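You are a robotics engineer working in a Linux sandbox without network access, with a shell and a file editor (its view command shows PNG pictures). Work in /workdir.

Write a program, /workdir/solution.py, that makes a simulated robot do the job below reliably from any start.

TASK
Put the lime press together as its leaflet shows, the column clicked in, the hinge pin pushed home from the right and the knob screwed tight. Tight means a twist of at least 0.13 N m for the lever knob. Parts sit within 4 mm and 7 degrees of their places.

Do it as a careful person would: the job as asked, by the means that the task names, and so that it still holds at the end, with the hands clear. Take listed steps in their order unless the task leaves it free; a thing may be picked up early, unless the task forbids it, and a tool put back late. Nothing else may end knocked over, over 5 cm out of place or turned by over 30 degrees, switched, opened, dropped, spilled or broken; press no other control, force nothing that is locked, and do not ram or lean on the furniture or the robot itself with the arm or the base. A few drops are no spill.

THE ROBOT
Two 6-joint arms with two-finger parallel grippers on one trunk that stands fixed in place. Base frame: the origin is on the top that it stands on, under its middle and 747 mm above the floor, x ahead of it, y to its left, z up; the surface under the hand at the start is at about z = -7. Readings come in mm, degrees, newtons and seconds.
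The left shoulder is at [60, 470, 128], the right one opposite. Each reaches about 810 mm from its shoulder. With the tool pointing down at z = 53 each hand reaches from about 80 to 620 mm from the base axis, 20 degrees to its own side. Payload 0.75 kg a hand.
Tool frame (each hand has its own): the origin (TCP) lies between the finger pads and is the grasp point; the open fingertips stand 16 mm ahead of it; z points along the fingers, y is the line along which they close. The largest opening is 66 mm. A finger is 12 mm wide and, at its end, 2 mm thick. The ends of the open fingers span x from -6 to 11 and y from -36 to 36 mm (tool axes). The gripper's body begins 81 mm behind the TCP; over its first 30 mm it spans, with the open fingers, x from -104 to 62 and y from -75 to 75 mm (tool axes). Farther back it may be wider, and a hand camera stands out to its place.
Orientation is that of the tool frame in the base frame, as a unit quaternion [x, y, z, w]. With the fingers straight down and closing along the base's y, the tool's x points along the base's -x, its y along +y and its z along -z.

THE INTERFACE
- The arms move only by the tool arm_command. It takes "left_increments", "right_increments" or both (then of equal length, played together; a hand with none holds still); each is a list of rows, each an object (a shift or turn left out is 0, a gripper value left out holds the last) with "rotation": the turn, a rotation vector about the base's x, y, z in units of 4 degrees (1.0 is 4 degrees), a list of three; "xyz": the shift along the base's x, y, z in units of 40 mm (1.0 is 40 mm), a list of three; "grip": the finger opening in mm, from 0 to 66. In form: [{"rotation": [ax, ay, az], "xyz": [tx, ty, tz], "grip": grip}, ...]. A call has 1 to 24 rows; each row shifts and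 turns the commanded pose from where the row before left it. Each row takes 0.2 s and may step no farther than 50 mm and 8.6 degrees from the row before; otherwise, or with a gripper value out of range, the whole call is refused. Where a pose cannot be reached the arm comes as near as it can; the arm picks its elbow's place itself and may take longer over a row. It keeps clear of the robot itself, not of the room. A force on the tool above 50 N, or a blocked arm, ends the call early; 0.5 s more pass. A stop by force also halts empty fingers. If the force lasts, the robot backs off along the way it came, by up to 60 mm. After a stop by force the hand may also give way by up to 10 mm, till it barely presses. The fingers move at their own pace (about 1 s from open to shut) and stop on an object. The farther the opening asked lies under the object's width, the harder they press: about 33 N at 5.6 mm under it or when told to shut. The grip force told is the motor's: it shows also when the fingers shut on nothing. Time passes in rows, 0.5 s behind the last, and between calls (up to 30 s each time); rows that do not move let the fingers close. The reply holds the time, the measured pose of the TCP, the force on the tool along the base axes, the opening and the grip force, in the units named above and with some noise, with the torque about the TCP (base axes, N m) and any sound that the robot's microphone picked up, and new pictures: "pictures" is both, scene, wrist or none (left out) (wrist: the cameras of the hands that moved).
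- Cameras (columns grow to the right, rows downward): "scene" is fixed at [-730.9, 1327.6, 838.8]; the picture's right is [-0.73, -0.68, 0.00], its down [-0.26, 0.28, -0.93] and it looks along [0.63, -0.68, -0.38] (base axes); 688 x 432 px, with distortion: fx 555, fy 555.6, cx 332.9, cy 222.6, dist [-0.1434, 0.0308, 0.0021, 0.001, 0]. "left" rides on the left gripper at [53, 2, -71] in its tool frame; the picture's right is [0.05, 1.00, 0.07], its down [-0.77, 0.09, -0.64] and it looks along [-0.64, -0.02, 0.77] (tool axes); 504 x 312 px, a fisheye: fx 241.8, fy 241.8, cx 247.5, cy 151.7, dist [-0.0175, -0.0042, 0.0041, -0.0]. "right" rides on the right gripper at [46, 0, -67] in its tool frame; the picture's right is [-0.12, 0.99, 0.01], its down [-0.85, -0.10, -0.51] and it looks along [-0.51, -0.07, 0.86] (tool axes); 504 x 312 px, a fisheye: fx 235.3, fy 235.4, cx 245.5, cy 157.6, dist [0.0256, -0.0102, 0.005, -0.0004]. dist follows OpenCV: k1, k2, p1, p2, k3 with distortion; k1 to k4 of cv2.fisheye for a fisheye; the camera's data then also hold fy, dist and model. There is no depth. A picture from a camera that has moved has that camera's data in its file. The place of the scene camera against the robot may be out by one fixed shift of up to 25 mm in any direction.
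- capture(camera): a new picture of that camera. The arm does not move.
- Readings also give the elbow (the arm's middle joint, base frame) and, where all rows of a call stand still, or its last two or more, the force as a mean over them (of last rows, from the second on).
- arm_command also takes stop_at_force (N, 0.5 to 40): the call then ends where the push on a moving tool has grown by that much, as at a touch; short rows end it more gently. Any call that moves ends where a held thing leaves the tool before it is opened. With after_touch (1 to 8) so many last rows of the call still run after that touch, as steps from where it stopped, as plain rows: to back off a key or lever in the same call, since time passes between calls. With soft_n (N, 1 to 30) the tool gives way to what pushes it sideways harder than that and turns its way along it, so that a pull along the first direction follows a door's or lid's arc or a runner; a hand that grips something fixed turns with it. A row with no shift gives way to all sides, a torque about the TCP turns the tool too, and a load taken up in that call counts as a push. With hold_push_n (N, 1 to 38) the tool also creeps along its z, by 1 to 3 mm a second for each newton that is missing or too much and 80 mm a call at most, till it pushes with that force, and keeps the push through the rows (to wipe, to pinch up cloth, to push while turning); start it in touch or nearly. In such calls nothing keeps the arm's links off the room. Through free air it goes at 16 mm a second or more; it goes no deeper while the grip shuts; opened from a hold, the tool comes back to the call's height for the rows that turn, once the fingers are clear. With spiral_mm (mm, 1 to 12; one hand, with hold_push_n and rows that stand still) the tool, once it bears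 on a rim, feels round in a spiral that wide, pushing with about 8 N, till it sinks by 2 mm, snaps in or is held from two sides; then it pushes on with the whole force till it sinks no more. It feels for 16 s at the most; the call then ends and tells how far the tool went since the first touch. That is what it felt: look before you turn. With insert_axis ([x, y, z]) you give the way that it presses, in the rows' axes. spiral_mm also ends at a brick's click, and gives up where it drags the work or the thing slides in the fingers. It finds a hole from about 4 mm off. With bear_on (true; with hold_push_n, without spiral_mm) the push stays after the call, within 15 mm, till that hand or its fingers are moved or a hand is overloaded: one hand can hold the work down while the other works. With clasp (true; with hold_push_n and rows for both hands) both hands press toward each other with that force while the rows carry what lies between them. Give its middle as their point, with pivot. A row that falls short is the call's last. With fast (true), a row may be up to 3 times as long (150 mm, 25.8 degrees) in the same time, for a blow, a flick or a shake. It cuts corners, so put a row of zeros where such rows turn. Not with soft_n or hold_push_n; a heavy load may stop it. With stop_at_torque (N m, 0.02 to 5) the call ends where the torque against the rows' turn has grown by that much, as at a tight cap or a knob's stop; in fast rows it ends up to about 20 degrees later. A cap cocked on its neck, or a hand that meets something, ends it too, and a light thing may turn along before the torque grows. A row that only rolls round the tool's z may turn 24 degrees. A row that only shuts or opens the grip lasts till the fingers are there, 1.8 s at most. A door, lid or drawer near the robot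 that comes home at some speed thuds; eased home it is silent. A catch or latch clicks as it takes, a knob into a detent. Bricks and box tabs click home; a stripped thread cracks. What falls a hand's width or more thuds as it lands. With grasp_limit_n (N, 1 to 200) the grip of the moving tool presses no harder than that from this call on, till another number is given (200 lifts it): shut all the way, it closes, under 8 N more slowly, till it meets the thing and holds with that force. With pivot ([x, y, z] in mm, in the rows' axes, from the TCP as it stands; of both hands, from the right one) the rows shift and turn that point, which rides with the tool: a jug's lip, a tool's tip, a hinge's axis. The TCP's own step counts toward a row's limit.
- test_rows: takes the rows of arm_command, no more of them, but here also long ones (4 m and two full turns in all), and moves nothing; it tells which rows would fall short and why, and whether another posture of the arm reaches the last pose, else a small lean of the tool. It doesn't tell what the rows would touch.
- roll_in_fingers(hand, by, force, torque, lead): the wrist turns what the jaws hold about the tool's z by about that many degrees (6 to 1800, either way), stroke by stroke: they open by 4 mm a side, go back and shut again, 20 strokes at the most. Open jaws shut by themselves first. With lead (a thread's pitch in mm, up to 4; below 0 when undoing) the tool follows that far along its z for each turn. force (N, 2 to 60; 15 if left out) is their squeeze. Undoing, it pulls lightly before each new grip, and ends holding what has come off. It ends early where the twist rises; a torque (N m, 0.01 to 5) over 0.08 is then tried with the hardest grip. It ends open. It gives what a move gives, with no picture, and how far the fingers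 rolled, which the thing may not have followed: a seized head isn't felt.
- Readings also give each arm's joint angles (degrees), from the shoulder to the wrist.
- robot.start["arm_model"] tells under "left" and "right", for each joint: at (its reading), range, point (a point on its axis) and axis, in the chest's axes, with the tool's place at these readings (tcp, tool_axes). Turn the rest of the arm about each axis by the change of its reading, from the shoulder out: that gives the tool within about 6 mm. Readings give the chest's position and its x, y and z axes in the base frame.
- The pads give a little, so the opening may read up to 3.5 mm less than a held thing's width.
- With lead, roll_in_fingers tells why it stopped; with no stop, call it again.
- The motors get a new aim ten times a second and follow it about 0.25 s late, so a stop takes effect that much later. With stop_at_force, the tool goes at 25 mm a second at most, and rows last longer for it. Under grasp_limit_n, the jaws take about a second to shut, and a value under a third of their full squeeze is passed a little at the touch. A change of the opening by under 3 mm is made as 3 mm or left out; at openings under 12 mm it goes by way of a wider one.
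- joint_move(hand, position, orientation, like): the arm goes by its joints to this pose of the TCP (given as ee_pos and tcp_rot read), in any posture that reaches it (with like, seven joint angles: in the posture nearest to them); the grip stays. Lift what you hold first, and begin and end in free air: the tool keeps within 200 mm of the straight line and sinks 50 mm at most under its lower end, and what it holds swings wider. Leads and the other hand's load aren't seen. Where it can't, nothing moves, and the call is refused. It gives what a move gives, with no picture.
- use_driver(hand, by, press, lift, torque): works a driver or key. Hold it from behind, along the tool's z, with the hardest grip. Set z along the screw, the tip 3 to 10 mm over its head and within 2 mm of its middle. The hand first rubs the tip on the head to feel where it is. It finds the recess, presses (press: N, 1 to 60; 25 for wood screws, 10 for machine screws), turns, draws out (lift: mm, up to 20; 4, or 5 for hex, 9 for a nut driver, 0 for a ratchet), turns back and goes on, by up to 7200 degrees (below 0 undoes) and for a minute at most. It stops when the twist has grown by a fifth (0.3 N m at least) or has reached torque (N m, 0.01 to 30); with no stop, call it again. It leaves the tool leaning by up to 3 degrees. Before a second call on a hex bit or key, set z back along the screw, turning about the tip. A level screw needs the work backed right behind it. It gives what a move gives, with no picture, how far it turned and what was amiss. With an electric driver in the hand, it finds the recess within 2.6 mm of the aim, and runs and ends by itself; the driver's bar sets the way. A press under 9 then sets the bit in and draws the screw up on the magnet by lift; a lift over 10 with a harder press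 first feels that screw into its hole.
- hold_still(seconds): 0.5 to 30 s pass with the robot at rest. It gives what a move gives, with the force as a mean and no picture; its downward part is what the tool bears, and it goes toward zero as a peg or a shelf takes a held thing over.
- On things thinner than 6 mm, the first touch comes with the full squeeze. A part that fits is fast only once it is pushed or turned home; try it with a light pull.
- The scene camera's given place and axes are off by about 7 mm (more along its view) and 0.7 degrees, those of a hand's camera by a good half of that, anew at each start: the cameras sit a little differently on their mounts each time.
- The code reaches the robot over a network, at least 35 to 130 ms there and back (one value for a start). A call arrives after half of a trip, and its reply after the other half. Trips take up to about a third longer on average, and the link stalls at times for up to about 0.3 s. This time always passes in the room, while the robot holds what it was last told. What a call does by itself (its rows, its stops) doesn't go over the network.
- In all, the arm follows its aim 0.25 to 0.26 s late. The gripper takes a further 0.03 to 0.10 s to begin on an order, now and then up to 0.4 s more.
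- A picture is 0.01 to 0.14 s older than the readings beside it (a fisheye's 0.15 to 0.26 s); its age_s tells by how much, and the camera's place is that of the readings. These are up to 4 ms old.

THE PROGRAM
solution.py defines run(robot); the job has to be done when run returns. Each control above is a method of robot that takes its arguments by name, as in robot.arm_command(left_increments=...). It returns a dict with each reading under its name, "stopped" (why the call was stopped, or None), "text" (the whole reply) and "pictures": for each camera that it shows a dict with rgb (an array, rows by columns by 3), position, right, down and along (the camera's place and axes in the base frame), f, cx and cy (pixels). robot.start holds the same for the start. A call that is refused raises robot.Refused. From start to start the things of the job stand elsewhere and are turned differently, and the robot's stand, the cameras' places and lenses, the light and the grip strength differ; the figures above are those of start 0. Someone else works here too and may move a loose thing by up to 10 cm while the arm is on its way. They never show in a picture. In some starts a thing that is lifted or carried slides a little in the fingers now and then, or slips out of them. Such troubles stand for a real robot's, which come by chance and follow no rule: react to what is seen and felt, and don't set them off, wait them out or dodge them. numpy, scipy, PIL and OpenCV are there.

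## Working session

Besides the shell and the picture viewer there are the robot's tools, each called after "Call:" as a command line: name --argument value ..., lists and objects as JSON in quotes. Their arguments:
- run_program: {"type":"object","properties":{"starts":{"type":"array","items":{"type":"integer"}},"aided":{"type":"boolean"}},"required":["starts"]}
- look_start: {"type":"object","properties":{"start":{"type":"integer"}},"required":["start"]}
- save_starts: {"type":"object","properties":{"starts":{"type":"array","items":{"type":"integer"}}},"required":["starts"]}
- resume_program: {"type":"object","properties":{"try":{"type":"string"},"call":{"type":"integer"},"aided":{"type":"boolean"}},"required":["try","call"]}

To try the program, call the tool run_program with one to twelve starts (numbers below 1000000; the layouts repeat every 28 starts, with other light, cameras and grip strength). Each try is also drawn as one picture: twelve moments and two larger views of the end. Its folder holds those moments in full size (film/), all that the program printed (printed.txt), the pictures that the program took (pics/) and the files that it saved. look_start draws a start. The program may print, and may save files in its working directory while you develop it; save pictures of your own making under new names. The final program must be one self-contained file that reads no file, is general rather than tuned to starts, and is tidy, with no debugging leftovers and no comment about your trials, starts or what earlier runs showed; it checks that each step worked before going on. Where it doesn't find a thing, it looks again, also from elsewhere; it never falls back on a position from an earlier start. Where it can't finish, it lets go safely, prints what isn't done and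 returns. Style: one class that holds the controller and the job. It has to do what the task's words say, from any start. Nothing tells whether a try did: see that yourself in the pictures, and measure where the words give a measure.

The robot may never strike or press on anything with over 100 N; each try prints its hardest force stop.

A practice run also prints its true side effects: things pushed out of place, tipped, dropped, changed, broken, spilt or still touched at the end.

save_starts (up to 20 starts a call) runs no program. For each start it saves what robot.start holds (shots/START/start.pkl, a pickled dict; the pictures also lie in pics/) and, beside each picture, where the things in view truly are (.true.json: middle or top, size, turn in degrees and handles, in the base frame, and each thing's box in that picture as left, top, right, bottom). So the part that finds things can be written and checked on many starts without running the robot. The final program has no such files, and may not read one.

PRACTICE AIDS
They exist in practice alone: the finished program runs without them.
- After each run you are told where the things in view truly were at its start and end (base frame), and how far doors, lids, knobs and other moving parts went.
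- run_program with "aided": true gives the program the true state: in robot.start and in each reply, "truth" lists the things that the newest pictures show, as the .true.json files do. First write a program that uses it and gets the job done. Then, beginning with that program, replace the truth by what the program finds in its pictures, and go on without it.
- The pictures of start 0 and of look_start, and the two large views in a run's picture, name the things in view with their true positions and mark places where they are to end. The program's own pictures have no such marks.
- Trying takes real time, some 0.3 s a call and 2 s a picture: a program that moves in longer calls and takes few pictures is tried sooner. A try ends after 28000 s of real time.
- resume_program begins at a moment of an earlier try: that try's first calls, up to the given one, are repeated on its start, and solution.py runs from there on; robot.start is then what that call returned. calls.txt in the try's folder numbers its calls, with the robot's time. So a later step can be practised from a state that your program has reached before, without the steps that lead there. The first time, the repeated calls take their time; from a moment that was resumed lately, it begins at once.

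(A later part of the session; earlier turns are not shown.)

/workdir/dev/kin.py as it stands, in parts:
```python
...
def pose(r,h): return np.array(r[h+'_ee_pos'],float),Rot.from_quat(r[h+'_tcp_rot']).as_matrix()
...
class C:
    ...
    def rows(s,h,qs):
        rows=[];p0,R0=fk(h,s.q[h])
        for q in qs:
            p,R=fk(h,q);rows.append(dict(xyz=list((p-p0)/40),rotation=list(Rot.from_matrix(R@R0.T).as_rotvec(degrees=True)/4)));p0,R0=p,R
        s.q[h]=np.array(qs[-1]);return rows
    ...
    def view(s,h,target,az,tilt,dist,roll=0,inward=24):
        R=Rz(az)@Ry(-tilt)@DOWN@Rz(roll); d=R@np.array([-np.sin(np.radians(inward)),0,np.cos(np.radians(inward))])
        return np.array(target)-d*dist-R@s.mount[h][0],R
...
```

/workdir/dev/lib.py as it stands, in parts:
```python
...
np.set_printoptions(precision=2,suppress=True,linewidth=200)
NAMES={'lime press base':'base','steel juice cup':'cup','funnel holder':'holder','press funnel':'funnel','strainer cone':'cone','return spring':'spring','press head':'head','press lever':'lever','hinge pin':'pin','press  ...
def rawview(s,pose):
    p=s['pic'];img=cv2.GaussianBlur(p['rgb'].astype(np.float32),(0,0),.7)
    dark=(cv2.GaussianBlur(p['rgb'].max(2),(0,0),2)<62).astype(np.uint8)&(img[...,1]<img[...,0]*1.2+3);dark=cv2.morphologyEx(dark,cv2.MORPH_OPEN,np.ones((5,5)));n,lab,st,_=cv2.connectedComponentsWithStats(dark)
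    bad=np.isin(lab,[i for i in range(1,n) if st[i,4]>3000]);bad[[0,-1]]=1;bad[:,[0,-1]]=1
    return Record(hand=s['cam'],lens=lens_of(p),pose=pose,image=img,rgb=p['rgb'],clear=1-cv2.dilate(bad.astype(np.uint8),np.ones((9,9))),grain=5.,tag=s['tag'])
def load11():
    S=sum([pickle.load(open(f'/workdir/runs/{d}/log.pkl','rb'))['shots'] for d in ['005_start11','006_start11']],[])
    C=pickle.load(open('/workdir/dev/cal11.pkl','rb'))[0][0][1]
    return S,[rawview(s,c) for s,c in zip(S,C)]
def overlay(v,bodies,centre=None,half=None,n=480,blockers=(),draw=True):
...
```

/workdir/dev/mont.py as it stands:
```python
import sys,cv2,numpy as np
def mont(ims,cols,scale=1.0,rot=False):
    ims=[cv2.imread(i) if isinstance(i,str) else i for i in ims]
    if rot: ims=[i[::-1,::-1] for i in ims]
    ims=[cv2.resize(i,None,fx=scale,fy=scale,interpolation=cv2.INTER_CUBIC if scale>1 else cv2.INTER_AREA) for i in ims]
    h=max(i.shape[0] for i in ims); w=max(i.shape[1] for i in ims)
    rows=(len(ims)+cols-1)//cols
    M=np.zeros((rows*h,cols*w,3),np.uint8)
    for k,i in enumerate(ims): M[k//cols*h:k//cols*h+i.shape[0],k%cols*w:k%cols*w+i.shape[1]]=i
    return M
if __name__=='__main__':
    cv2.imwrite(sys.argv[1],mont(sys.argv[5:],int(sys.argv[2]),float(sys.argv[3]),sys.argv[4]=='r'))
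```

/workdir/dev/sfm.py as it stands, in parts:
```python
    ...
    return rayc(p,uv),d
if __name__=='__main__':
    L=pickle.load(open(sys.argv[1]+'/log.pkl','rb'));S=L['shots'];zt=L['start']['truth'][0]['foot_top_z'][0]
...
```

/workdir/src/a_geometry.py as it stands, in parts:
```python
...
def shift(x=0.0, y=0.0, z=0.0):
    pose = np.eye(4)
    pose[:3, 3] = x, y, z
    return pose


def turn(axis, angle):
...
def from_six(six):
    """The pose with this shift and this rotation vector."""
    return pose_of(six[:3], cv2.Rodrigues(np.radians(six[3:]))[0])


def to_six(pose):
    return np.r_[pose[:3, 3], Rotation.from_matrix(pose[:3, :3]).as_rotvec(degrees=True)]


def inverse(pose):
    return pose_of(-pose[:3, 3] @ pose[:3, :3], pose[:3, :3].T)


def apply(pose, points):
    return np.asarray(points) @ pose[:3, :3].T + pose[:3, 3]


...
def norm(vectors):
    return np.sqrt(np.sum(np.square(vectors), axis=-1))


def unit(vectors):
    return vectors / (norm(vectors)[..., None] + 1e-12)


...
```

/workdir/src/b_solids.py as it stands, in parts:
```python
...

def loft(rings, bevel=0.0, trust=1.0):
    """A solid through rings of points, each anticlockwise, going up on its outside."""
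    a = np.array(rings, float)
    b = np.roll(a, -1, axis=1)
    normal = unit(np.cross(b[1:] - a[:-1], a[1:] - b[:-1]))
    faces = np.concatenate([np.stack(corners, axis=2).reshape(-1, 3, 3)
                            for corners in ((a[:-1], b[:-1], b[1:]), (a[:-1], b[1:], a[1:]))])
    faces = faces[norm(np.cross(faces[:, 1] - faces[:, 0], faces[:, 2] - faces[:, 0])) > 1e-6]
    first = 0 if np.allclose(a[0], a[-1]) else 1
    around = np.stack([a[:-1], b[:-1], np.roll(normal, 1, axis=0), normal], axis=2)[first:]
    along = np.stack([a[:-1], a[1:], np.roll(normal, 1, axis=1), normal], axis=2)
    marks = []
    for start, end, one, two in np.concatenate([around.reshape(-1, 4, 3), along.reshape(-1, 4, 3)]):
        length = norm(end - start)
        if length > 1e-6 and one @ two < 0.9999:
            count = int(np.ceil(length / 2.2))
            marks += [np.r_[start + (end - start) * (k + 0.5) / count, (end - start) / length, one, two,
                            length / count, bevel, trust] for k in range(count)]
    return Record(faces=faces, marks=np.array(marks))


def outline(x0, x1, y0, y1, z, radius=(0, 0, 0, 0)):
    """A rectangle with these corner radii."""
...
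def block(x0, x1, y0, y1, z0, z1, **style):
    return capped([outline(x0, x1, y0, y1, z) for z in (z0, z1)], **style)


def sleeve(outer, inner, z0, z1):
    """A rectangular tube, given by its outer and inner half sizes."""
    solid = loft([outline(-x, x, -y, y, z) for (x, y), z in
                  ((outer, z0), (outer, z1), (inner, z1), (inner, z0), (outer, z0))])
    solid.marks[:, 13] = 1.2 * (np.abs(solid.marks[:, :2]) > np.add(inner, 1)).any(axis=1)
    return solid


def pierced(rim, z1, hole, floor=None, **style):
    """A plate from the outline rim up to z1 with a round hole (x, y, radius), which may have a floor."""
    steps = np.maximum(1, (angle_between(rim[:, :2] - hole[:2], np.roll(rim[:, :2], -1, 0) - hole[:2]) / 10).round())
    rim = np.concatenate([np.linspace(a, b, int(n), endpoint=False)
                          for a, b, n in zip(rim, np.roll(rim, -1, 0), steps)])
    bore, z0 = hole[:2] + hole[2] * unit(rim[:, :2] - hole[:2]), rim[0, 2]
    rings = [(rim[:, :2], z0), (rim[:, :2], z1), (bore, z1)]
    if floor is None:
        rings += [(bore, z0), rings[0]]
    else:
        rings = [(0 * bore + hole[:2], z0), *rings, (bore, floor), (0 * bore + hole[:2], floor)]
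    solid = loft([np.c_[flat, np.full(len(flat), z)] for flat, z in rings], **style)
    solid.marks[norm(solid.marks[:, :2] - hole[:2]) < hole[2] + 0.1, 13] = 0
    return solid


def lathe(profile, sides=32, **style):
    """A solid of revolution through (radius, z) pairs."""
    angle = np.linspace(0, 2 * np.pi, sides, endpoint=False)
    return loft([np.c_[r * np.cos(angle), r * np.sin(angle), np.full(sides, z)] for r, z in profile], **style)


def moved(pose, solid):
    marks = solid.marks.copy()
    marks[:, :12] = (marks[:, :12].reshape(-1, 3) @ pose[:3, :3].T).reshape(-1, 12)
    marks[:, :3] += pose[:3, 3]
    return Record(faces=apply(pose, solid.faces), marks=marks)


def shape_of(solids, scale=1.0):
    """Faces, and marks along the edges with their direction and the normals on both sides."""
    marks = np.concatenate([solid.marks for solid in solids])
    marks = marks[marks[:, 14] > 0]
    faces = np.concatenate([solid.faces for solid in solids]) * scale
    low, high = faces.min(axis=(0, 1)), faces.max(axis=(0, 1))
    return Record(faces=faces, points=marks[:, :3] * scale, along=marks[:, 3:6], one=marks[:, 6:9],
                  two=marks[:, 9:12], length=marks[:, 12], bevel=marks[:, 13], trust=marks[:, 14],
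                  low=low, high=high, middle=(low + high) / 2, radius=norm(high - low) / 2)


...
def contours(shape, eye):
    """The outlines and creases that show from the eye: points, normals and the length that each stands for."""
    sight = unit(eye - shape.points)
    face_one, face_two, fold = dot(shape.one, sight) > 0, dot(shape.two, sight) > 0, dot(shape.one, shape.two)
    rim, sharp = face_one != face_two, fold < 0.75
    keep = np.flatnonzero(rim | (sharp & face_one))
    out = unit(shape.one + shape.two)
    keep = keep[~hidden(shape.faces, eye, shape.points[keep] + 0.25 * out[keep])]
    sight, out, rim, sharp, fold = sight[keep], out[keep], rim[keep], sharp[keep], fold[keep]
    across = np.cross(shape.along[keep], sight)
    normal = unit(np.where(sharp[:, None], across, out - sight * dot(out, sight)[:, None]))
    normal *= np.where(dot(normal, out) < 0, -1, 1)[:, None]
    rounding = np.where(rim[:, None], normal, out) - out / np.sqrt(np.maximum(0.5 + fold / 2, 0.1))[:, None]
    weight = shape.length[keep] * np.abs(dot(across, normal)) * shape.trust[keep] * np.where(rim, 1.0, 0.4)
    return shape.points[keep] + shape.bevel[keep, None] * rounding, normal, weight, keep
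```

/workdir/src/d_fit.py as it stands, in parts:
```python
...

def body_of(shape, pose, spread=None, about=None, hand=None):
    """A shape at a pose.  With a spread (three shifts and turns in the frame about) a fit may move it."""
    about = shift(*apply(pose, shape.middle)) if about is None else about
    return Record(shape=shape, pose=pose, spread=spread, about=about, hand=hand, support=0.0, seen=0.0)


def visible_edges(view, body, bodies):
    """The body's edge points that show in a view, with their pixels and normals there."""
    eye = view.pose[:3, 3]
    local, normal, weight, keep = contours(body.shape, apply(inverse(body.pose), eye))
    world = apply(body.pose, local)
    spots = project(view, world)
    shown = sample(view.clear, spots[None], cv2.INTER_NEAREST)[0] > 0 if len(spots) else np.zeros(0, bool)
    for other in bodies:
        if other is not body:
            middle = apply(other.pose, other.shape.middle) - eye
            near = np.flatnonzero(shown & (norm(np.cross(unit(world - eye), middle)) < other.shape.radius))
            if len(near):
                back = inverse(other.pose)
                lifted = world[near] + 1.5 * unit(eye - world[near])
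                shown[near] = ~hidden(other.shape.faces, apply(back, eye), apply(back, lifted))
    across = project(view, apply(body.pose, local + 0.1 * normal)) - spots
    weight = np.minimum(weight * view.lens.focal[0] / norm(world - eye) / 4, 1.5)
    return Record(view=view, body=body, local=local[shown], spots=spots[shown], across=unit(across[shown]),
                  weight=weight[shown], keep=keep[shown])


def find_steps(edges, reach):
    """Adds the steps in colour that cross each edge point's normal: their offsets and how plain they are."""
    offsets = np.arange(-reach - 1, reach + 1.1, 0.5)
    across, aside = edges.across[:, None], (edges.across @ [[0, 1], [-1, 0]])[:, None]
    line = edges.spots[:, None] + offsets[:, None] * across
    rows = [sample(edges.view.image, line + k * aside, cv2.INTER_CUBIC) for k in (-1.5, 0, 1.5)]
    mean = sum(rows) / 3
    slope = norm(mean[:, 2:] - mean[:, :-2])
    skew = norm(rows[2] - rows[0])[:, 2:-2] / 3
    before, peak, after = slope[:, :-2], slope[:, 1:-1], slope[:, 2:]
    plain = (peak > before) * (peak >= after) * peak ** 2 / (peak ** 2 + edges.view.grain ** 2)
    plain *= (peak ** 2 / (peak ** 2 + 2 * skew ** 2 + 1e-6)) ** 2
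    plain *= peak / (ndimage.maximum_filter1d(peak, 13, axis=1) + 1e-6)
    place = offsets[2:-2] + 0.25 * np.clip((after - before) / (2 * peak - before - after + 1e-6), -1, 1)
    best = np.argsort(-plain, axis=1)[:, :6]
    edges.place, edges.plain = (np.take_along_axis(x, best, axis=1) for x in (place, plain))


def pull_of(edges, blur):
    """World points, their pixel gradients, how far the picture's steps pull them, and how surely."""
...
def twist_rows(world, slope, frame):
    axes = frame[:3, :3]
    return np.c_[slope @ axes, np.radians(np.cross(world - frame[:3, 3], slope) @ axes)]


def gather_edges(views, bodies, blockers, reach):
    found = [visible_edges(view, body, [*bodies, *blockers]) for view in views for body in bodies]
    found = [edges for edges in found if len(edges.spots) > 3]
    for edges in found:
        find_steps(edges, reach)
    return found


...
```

View /tmp/a.png

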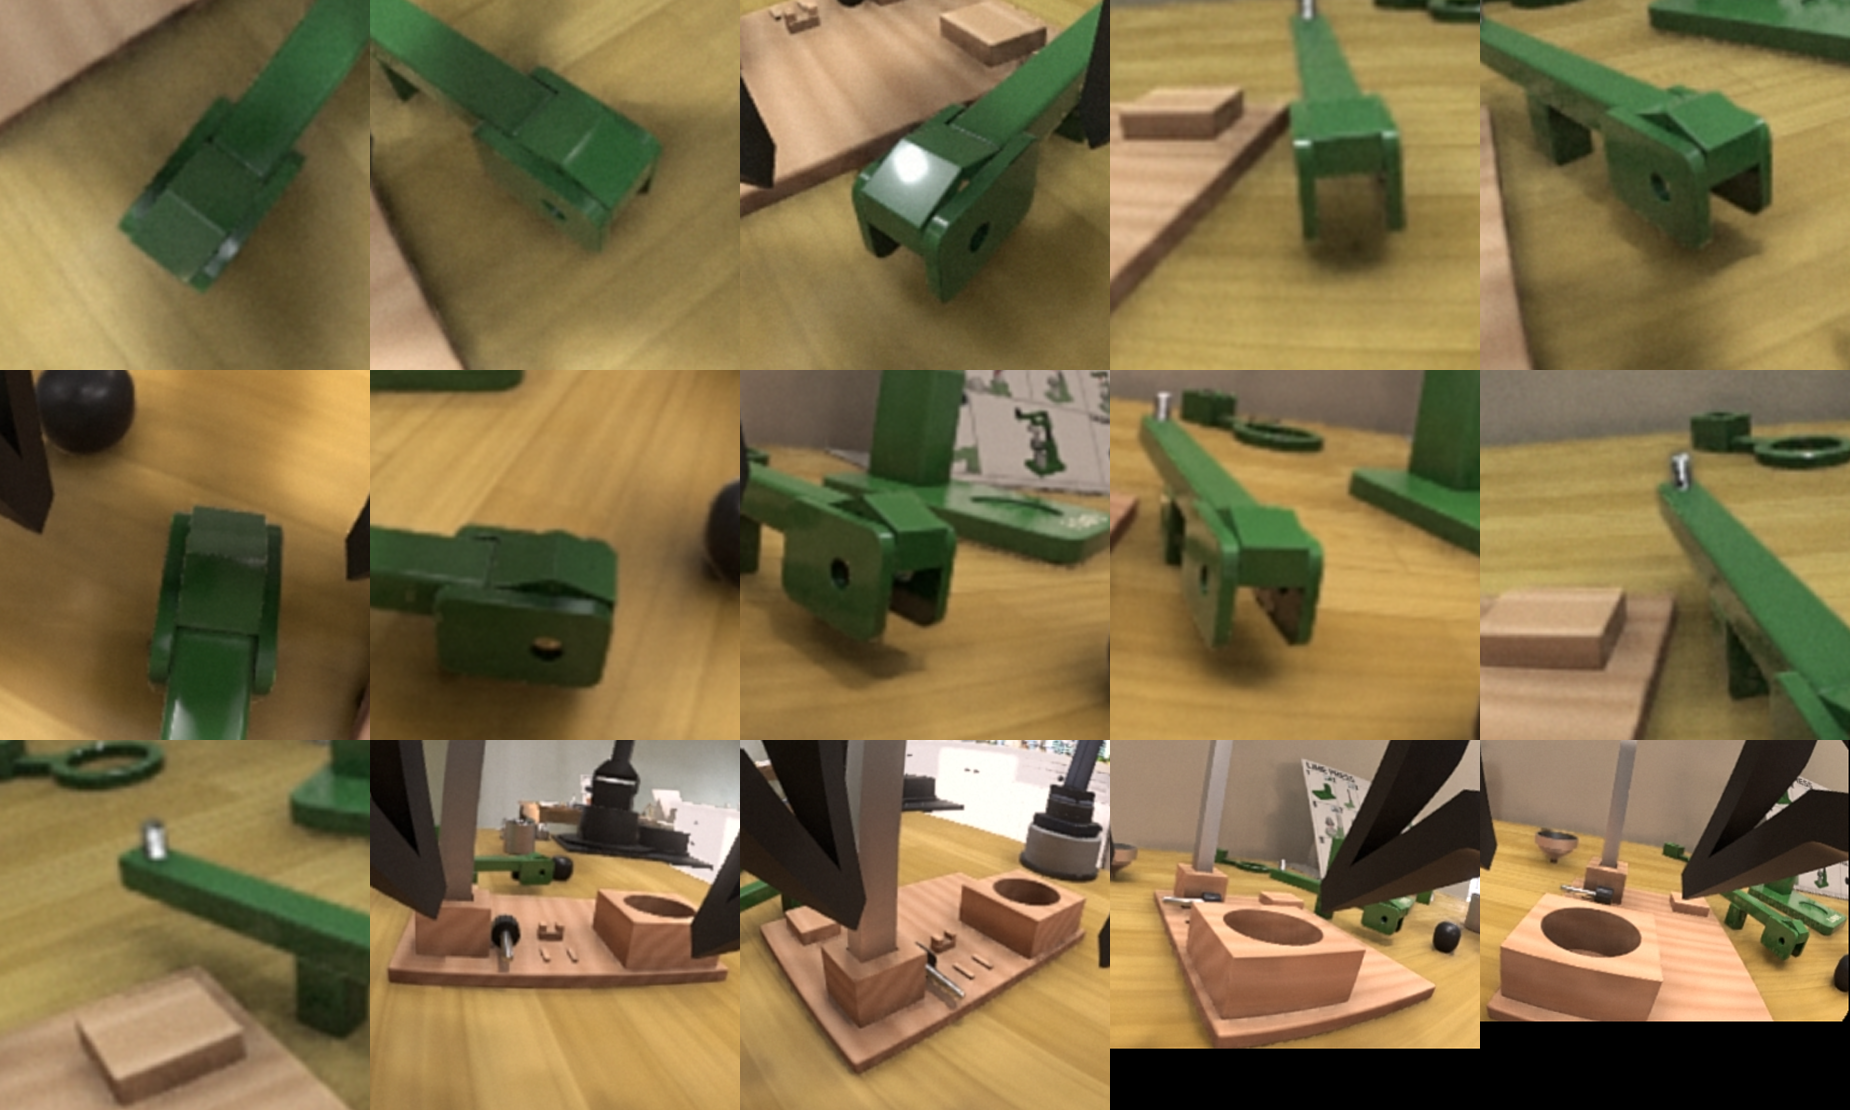

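View /tmp/b.png

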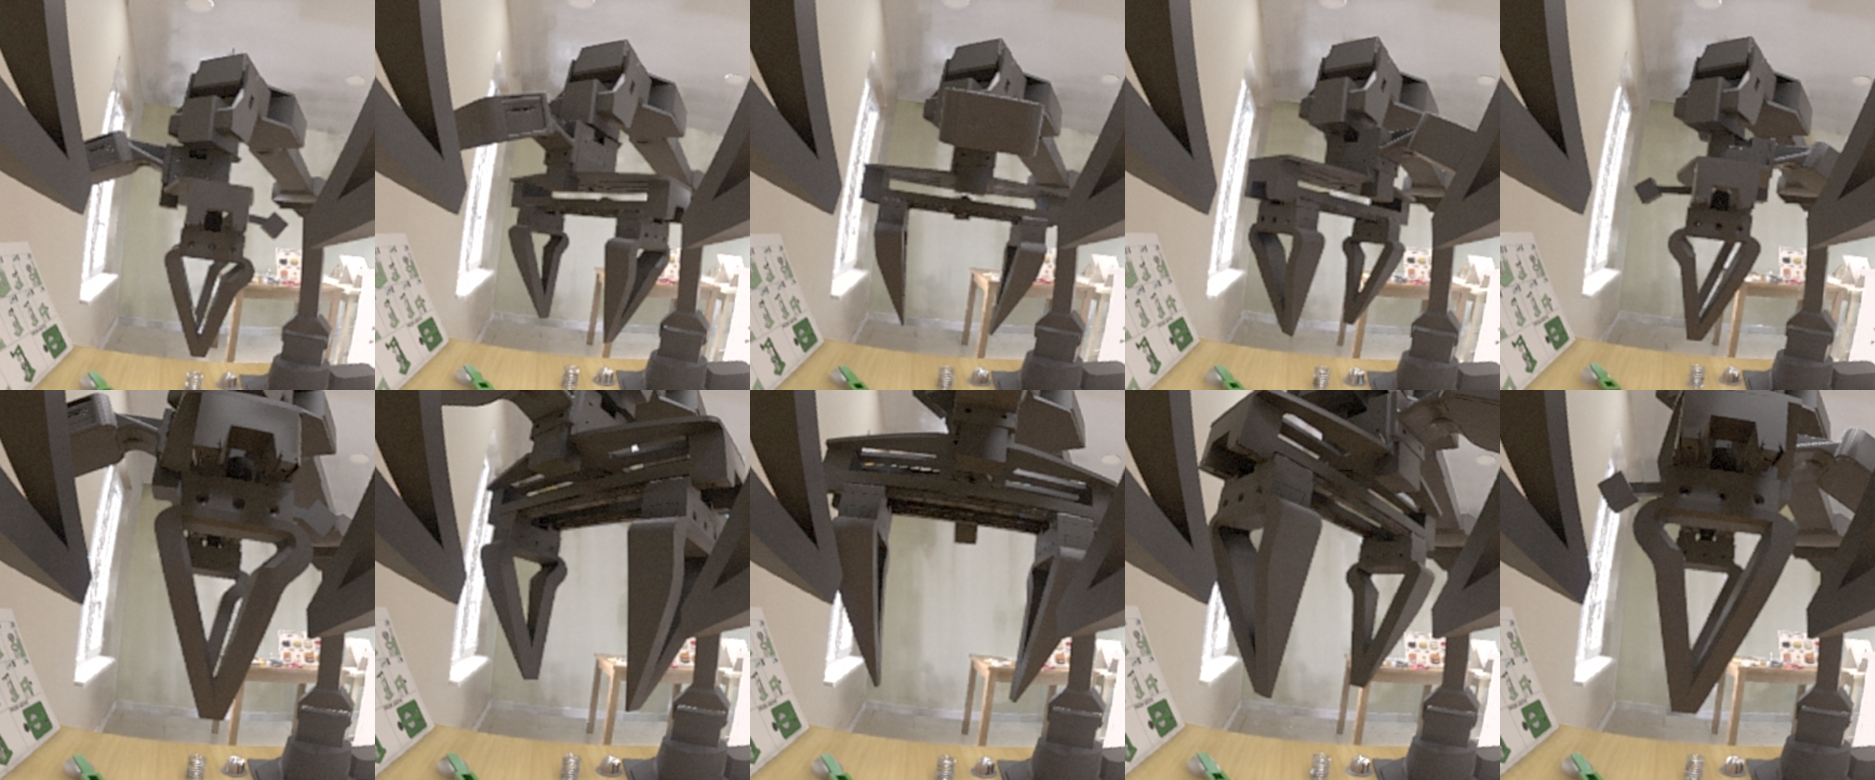

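```bash
cd /workdir/dev; cat > dims.py <<'E'
from lib import *
def dimfit(views,bodies,P,blurs=(4,2,1,1,.8),wobble=(1,.2),fixed=(),blockers=(),sig=2.):
    keys=[k for k in P if k not in fixed];P0=np.array([P[k] for k in keys])+1.3e-3
    views=[Record(**{**vars(v),'about':v.pose,'spread':np.repeat(wobble,3)}) for v in views]
    free=[b for b in bodies if b.spread is not None]+views;starts=[i.pose for i in free];slot={id(i):slice(6*k,6*k+6) for k,i in enumerate(free)};n=6*len(free)
    prior=np.r_[np.concatenate([i.spread for i in free]),[sig]*len(keys)]**-2.;state=np.zeros(len(prior))
    for blur in blurs:
      for rep in range(3):
        P.update(zip(keys,P0+state[n:]))
        for b in bodies:
            b.shape=b.make(Record(**P))
            if rep==0 or len(b.dp[0])!=len(b.shape.points):
                b.dp=[]
                for k in keys:
                    q=b.make(Record(**{**P,k:P[k]+1e-5})).points
                    b.dp.append((q-b.shape.points)*1e5 if q.shape==b.shape.points.shape else 0*b.shape.points)
                b.dp=np.array(b.dp)
        found=[]
        for v in views:
            found+=gather_edges([v],[b for b in bodies if getattr(b,'only',None) in(None,getattr(v,'group',None))],blockers,2+2.5*blur)
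        H=np.diag(prior);g=-prior*state
        for e in found:
            w,sl,miss,sure=pull_of(e,blur*.8);idx=np.r_[slot[id(e.view)],n:len(state)];rows=np.c_[-twist_rows(w,sl,e.view.about),dot(e.body.dp[:,e.keep]@e.body.pose[:3,:3].T,sl).T]
            if e.body.spread is not None: idx=np.r_[idx,slot[id(e.body)]];rows=np.c_[rows,twist_rows(w,sl,e.body.about)]
            W=rows.T*e.weight*sure;H[np.ix_(idx,idx)]+=W@rows;g[idx]+=W@miss
        state+=np.linalg.solve(H,g)
        for i,s in zip(free,starts): i.pose=i.about@from_six(state[slot[id(i)]])@inverse(i.about)@s
    sd=np.sqrt(np.diag(np.linalg.inv(H)))[n:];print(' '.join(f'{k}={P[k]:.2f}'+('?' if s>.4 else '') for k,s in zip(keys,sd)),'support',round(sum(e.weight@pull_of(e,.6)[3] for e in found)/sum(e.weight.sum() for e in found),2))
    return views
def mk(f,pose,spread=(8,8,.01,.01,.01,4),s=1.):
    b=Record(make=lambda p:shape_of(f(p),s),pose=pose,spread=np.array(spread) if spread else None,about=shift(*pose[:3,3]),hand=None);return b
base=lambda p:[pierced(outline(p.x0,p.x1,-p.y,p.y,0,[p.r]*4),p.t,np.array([p.cx,0,p.cr]),p.fl,bevel=1.5),moved(shift(),sleeve((p.ox,p.oy),(p.ix,p.iy),p.t,p.h))]
holder=lambda p:[sleeve((p.ox,p.oy),(p.ix,p.iy),0,p.h),block(p.ox-1,p.cx-p.ro+2,-p.w,p.w,0,p.nh,bevel=1),moved(shift(p.cx),lathe([(p.ro,0),(p.ro,p.rh),(p.ri,p.rh),(p.ri,0),(p.ro,0)],bevel=1))]
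head=lambda p:[sleeve((p.ox,p.oy),(p.ix,p.iy),p.z0,p.h),block(p.ox-1,p.x1,-p.w,p.w,p.a0,p.a1,bevel=1),moved(shift(p.cx),lathe([(0,p.d0),(p.r0,p.d0),(p.r1,5),(p.r2,10),(p.r3,15),(p.r4,19),(p.r5,22),(0,24)]))]
if __name__=='__main__':
    S,V=load11();zt=-2.3;ims=[]
    def fr(c,yaw,dx): return shift(c[0]+3,c[1]-4,zt)@turn('z',yaw-90)@shift(dx)
    b=mk(base,fr((389,-45),-79,-50),(8,8,3,.3,.3,4));P=dict(x0=-30,x1=130,y=55,r=12,t=12,cx=75,cr=27,fl=9,ox=21,oy=18,ix=10.5,iy=7.5,h=86)
    vs=dimfit([v for v in V if v.tag=='lime press base']+[v for v in V if v.tag=='g' and v.hand=='right'][::2],[b],P);print(to_six(b.pose));zt=b.pose[2,3]
    ims+=[overlay(v,[b],apply(b.pose,[50,0,30]),100,460) for v in vs[1:5]]
    b=mk(holder,fr((457,-256),59,-45.5));P=dict(ox=18,oy=15,ix=10.5,iy=7.5,h=26,w=8,nh=10,cx=75,ro=34,ri=25,rh=10)
    vs=dimfit([v for v in V if v.tag=='funnel holder'],[b],P,blurs=(6,4,2,1,1,.8));print(to_six(b.pose))
    ims+=[overlay(v,[b],apply(b.pose,[45,0,10]),70,460) for v in vs[1:5]]
    b=mk(head,fr((375,-429),59,-42.5));P=dict(ox=18,oy=15,ix=10.5,iy=7.5,z0=0,h=32,x1=85,w=8,a0=24,a1=32,cx=75,d0=0,r0=28,r1=27.3,r2=25.3,r3=21.5,r4=16.5,r5=10)
    vs=dimfit([v for v in V if v.tag=='press head'],[b],P,blurs=(6,4,2,1,1,.8));print(to_six(b.pose))
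    ims+=[overlay(v,[b],apply(b.pose,[45,0,10]),70,460) for v in vs[1:9:2]]
    cv2.imwrite('/tmp/a.png',mont(ims,4))
E
time python3 dims.py
```

```text
x0=-29.70 x1=129.84 y=54.86 r=14.27 t=12.57 cx=75.25 cr=27.33 fl=11.94 ox=20.40 oy=17.50 ix=10.15 iy=7.37 h=83.78 support 0.74
[ 442.34  -41.07   -0.37    0.42   -0.03 -170.23]
ox=17.50 oy=14.54 ix=10.33 iy=7.56 h=25.87 w=8.68 nh=9.96 cx=74.19 ro=33.57 ri=24.85 rh=9.69 support 0.71
[ 418.34 -239.09   -0.37    0.     -0.    -31.32]
ox=17.55 oy=14.74 ix=10.43 iy=7.54 z0=-2.18? h=30.02 x1=84.11 w=8.90 a0=29.32 a1=29.95 cx=75.21 d0=-1.97? r0=27.96 r1=27.69 r2=25.99 r3=23.65 r4=20.08? r5=10.00? support 0.69
[ 336.44 -411.14   -0.37    0.     -0.    -31.31]
real	0m15.432s
user	0m17.015s
sys	0m0.720s
```

View /tmp/a.png

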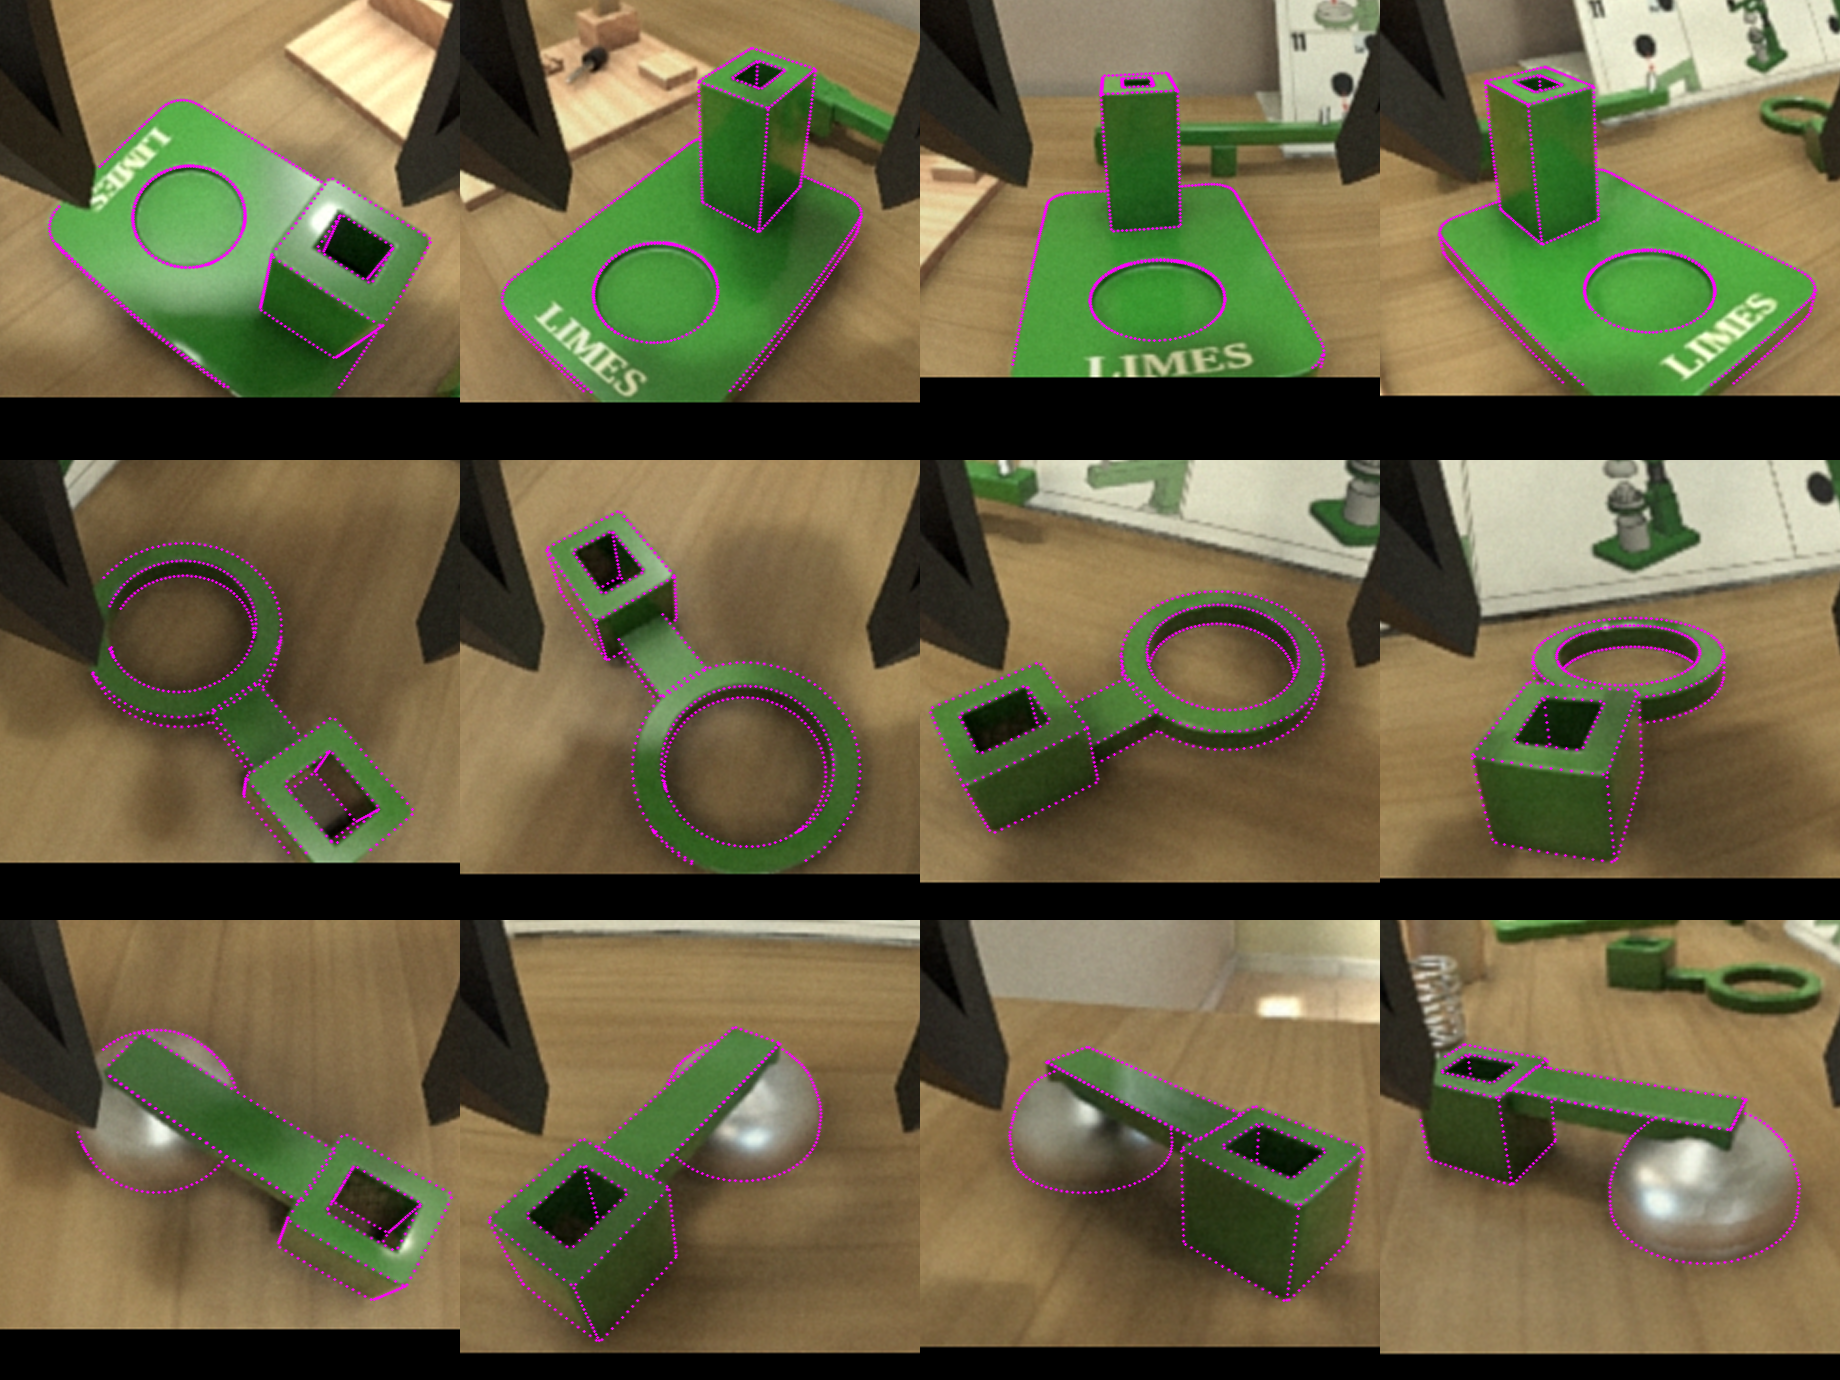

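```bash
cd /workdir/dev; cat > t1.py <<'E'
from dims import *
S,V=load11();zt=-2.4
def fr(c,yaw,dx): return shift(c[0]+3,c[1]-4,zt)@turn('z',yaw-90)@shift(dx)
knob=lambda p:[lathe([(0,0),(p.r0,0),(p.r1,4),(p.r2,9),(p.r3,14),(p.r4,19),(p.r5,24),(p.r6,27.5),(6,p.z7),(0,29.5)])]
for g in (.5,1,1.5,2.2):
  for v in V:
    if v.tag in('funnel holder','lever knob'): v.image=cv2.GaussianBlur(((v.rgb/110.)**g*110/g).astype(np.float32),(0,0),.7)
  b=mk(holder,shift(418.3,-239.1,zt)@turn('z',-31.3),(8,8,2,.01,.01,4));P=dict(ox=18,oy=15,ix=10.5,iy=7.5,h=26,w=9,nh=10,cx=75,ro=34,ri=25,rh=10)
  vs=dimfit([v for v in V if v.tag=='funnel holder'],[b],P,blurs=(2,1,1,.8),wobble=(.4,.1));print(b.pose[2,3])
  b=mk(knob,fr((220,-84),0,0),(8,8,1,.01,.01,.01));P=dict(r0=9,r1=12,r2=15,r3=16,r4=16,r5=14.5,r6=11,z7=29)
  vs=dimfit([v for v in V if v.tag=='lever knob'],[b],P,blurs=(4,2,1,1,.8),wobble=(.4,.1));print(b.pose[2,3])
E
python3 t1.py
```

```text
ox=17.63 oy=14.66 ix=10.24 iy=7.48 h=25.89 w=8.78 nh=9.75 cx=74.74 ro=33.88 ri=24.94 rh=9.47 support 0.71
-1.9035226445665183
r0=8.79 r1=11.73 r2=14.70 r3=15.45 r4=15.56 r5=14.14 r6=10.90? z7=29.00? support 0.85
-3.227233633565821
ox=17.63 oy=14.67 ix=10.41 iy=7.62 h=26.05 w=8.76 nh=10.01 cx=74.72 ro=33.78 ri=25.03 rh=9.81 support 0.71
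-2.058802618372384
r0=8.88 r1=11.85 r2=14.78 r3=15.55 r4=15.65 r5=14.24 r6=11.03? z7=29.00? support 0.84
-3.195112919913182
ox=17.62 oy=14.68 ix=10.53 iy=7.71 h=26.24 w=8.72 nh=10.29 cx=74.70 ro=33.65 ri=25.13 rh=10.23 support 0.7
-2.1835230912765553
r0=9.04 r1=11.97 r2=14.89 r3=15.61 r4=15.74 r5=14.31 r6=11.08? z7=29.00? support 0.84
-3.160487716901305
ox=17.63 oy=14.70 ix=10.69 iy=7.81 h=26.47 w=8.69 nh=10.61 cx=74.72 ro=33.54 ri=25.25 rh=10.66 support 0.67
-2.3702758525381644
r0=9.33 r1=12.21 r2=15.04 r3=15.71 r4=15.85 r5=14.37 r6=11.03? z7=29.00? support 0.81
-3.087574838014656
```

```bash
cd /workdir; python3 - <<'E'
import re
p='src/b_solids.py';s=open(p).read()
s=s.replace('''

def loft(rings, bevel=0.0, trust=1.0):''','''
# How a solid differs from what lies behind it: red, green, blue and greenness.
ANY_TONE, GREEN, BLACK = (0, 0, 0, 0), (0, 0, 0, 1), (-0.58, -0.58, -0.58, 0)


def loft(rings, bevel=0.0, trust=1.0, tone=ANY_TONE):''')
s=s.replace("length / count, bevel, trust]","length / count, bevel, trust, tone]")
s=s.replace("def sleeve(outer, inner, z0, z1):","def sleeve(outer, inner, z0, z1, **style):").replace("(inner, z0), (outer, z0))])","(inner, z0), (outer, z0))], **style)")
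s=s.replace("    solid.marks[:, 13] = 1.2 * (np.abs(solid.marks[:, :2]) > np.add(inner, 1)).any(axis=1)\n","    solid.marks[(np.abs(solid.marks[:, :2]) < np.add(inner, 1)).all(axis=1), 13:] *= (0, 1, 0, 0, 0, 0)\n")
s=s.replace("+ 0.1, 13] = 0","+ 0.1, 13:] *= (0, 1, 0, 0, 0, 0)")
s=s.replace("                  low=low,","                  tone=marks[:, 15:], low=low,")
s=s.replace("points, normals and the length that each stands for","points, normals, weights and tones")
s=s.replace("rounding, normal, weight, keep","rounding, normal, weight, shape.tone[keep] * rim[:, None], keep")
open(p,'w').write(s)
p='src/d_fit.py';s=open(p).read()
s=s.replace("weight, keep = contours","weight, tone, keep = contours").replace("weight=weight[shown],","weight=weight[shown], tone=tone[shown],")
s=s.replace('''    slope = norm(mean[:, 2:] - mean[:, :-2])
''','''    step = mean[:, :-2] - mean[:, 2:]
    slope = norm(step)
    suits = 0.4 + 0.6 * np.clip(2 * dot(unit(step[:, 1:-1]), edges.tone[:, None]), -0.5, 1)
    suits[~edges.tone.any(axis=1)] = 1
''').replace("    plain *= peak / (ndimage.maximum_filter1d(peak, 13, axis=1) + 1e-6)","    plain *= suits ** 2 * peak / (ndimage.maximum_filter1d(suits * peak, 13, axis=1) + 1e-6)")
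s=s.replace('''def body_of(''','''def channels(rgb):
    """The smoothed picture with its greenness as a fourth channel."""
    image = cv2.GaussianBlur(rgb.astype(np.float32), (0, 0), 0.7)
    return np.dstack([image, 150 * (image[..., 1] - image[..., 0]) / (image[..., 1] + image[..., 0] + 30)])


def body_of(''')
open(p,'w').write(s)
p='dev/lib.py';s=open(p).read()
s=s.replace("img=cv2.GaussianBlur(p['rgb'].astype(np.float32),(0,0),.7)","img=channels(p['rgb'])")
open(p,'w').write(s)
p='dev/dims.py';s=open(p).read()
s=s[:s.index('base=lambda')]
open(p,'w').write(s)
E
cd dev; cat > t1.py <<'E'
from dims import *
G=dict(bevel=1.2,tone=GREEN)
base=lambda p:[pierced(outline(p.x0,p.x1,-p.y,p.y,0,[p.r]*4),p.t,np.array([p.cx,0,p.cr]),p.t-2.5,**G),sleeve((p.ox,p.oy),(p.ix,p.iy),p.t,p.h,**G)]
holder=lambda p:[sleeve((p.ox,p.oy),(p.ix,p.iy),0,p.h,**G),block(p.ox-1,p.cx-p.ro+3,-p.w,p.w,0,p.nh,**G),moved(shift(p.cx),lathe([(p.ro,0),(p.ro,p.rh),(p.ri,p.rh),(p.ri,0),(p.ro,0)],**G))]
head=lambda p:[sleeve((p.ox,p.oy),(p.ix,p.iy),0,p.h,**G),block(p.ox-1,p.x1,-p.w,p.w,p.a0,p.a1,**G),moved(shift(p.cx),lathe([(0,0),(p.r0,0),(p.r1,5),(p.r2,10),(p.r3,15),(p.r4,19),(p.r5,22),(9,25),(0,26)]))]
cup=lambda p:[lathe([(0,0),(p.r0,0),(p.r1,p.h),(p.r2,p.h),(p.r3,p.f),(0,p.f)])]
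funnel=lambda p:[lathe([(2.5,0),(p.r0,0),(p.r0,p.z0),(p.r1,p.z1),(p.r1,p.z2),(p.r2,p.z2),(p.r2,p.h),(p.r3,p.h),(p.r3,p.z3),(p.r4,p.z4),(p.r4,p.z5),(p.r6,p.z6),(2.5,0)])]
cone=lambda p:[lathe([(0,0),(p.r0,0),(p.r0,p.t),(p.r1,p.t),(p.r2,10),(p.r3,17),(p.r4,23),(p.r5,28),(p.r6,32),(0,p.h)])]
spring=lambda p:[lathe([(p.r0,0),(p.r0,p.h),(p.r1,p.h),(p.r1,0),(p.r0,0)],bevel=1)]
knob=lambda p:[lathe([(0,0),(p.r0,0),(p.r1,4),(p.r2,9),(p.r3,14),(p.r4,19),(p.r5,24),(11,p.z6),(6,p.z7),(0,29.5)],tone=BLACK)]
pin=lambda p:[moved(shift(z=9)@turn('y',90),s) for s in [lathe([(0,-p.l),(p.r,-p.l),(p.r,0),(0,0)],24,tone=BLACK),lathe([(0,0),(p.s,0),(p.s,p.z1),(p.t,p.z2),(0,p.z2)],16)]]
column=lambda p:[moved(turn('x',90),pierced(outline(-p.x,p.x,0,p.h,-p.y,[p.r,p.r,0,0]),p.y,np.array([0,p.hz,p.hr])))]
S,V=load11();zt=-2.3;ims=[]
def fr(c,yaw,dx): return shift(c[0]+3,c[1]-4,zt)@turn('z',yaw-90)@shift(dx)
tg=lambda t:[v for v in V if v.tag==t]
R=(8,8,.01,.01,.01,.01)
for f,pose,spread,P,vs,c,half,bl in [
 (base,shift(442.3,-41,zt)@turn('z',-170.2),(8,8,1,.3,.3,4),dict(x0=-30,x1=130,y=55,r=14,t=14.5,cx=75,cr=27.3,ox=20.5,oy=17.5,ix=10.3,iy=7.4,h=86),tg('lime press base')+tg('g')[:40:2],(50,0,30),100,2),
 (holder,shift(418.3,-239.1,zt)@turn('z',-31.3),(8,8,1,.01,.01,4),dict(ox=18,oy=15,ix=10.5,iy=7.5,h=26,w=9,nh=10,cx=75,ro=34,ri=25,rh=10),tg('funnel holder'),None,0,2),
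 (head,shift(336.4,-411.1,zt)@turn('z',-31.3),(8,8,1,.01,.01,4),dict(ox=18,oy=15,ix=10.5,iy=7.5,h=32,x1=84,w=9,a0=25,a1=32,cx=75,r0=28,r1=27.7,r2=26,r3=23.6,r4=20,r5=15),tg('press head'),(45,0,10),70,2),
 (cup,fr((293,-190),0,0),R,dict(r0=25,r1=25.5,h=50,r2=23.5,r3=23.5,f=2),tg('steel juice cup'),(0,0,25),45,4),
 (funnel,fr((196,153),0,0),(8,8,2,.01,.01,.01),dict(r0=4.5,z0=6,r1=24,z1=18,z2=25,r2=29.5,h=38,r3=27.5,z3=28,r4=22,z4=27,z5=20,r6=2.5,z6=7),tg('press funnel'),(0,0,20),40,4),
 (cone,fr((145,-266),0,0),R,dict(r0=26,t=1.5,r1=18.5,r2=18,r3=17,r4=14.5,r5=10.5,r6=6,h=35.5),tg('strainer cone'),(0,0,15),35,4),
 (spring,fr((306,-319),0,0),R,dict(r0=15.5,r1=13,h=44),tg('return spring'),(0,0,22),35,4),
 (knob,fr((220,-84),0,0),R,dict(r0=9,r1=12,r2=15,r3=16,r4=16,r5=14,z6=27,z7=29),tg('lever knob'),(0,0,15),25,4),
 (pin,fr((382,103),29-90,-9)@shift(z=10),(8,8,1,.01,.01,4),dict(l=14,r=9,s=2.5,z1=27,t=1,z2=32),tg('hinge pin')[1:],(9,0,9),30,4),
 (column,fr((487,186),90,0)@shift(z=10),(8,8,.01,1,1,4),dict(x=10,y=7,h=166,r=9.9,hz=155,hr=3.2),tg('press column')[1:],(0,0,150),25,6)]:
    b=mk(f,pose,spread);vs=dimfit(vs,[b],P,blurs=(bl,bl,2,1,1,.8),wobble=(.5,.1),sig=1);print(to_six(b.pose))
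    if c: ims+=[overlay(v,[b],apply(b.pose,c),half,380) for v in ([vs[3]] if f in(base,head) else [vs[1],vs[len(vs)//2]]+[vs[-3],vs[0]]*(f is funnel)+[vs[2]]*(f is column))]
cv2.imwrite('/tmp/a.png',mont(ims,5))
E
python3 t1.py
```

```text
x0=-29.53 x1=129.73 y=54.75 r=14.20 t=12.40 cx=75.14 cr=27.43 ox=20.42 oy=17.45 ix=10.18 iy=7.37 h=83.66 support 0.71
[ 442.35  -41.11   -0.28    0.35   -0.07 -170.22]
ox=17.64 oy=14.76 ix=10.40 iy=7.60 h=25.93 w=8.93 nh=9.90 cx=74.83 ro=33.91 ri=24.81 rh=9.67 support 0.67
[ 418.23 -238.73   -1.99    0.     -0.    -31.26]
ox=17.52 oy=14.73 ix=10.42 iy=7.51 h=32.05 x1=83.76 w=8.96 a0=24.29 a1=32.10 cx=74.75 r0=27.70 r1=27.52 r2=27.07 r3=25.06 r4=22.28 r5=15.00? support 0.67
[ 336.33 -411.19   -2.12    0.     -0.    -31.34]
r0=25.77 r1=23.75 h=48.60 r2=23.71 r3=23.36 f=1.46? support 0.69
[ 294.35 -193.21   -2.3    -0.     -0.    -90.  ]
r0=4.72 z0=5.44 r1=23.97 z1=19.52? z2=25.71 r2=29.31 h=37.60 r3=29.25 z3=25.88 r4=21.74 z4=28.20 z5=20.33 r6=2.65 z6=7.03? support 0.65
[199.93 148.24  -2.9    0.     0.   -90.  ]
r0=26.43 t=0.28 r1=17.78 r2=18.55 r3=15.94 r4=11.22 r5=9.32 r6=5.06 h=34.94? support 0.6
[ 145.08 -266.95   -2.3     0.     -0.    -90.  ]
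r0=15.23 r1=13.65 h=41.88 support 0.64
[ 304.64 -322.5    -2.3    -0.     -0.    -90.  ]
r0=9.42 r1=12.29 r2=14.94 r3=15.59 r4=15.56 r5=13.84 z6=26.81 z7=29.02? support 0.84
[222.2  -86.15  -2.3   -0.    -0.   -90.  ]
l=13.35 r=8.66 s=2.96 z1=28.01? t=1.72 z2=31.83 support 0.64
[ 393.56  103.03    7.4    -0.     -0.   -152.24]
x=10.03 y=7.00 h=164.93 r=9.81? hz=155.10 hr=3.26 support 0.71
[491.94 181.59   7.7    0.42  -0.22  -0.62]
```

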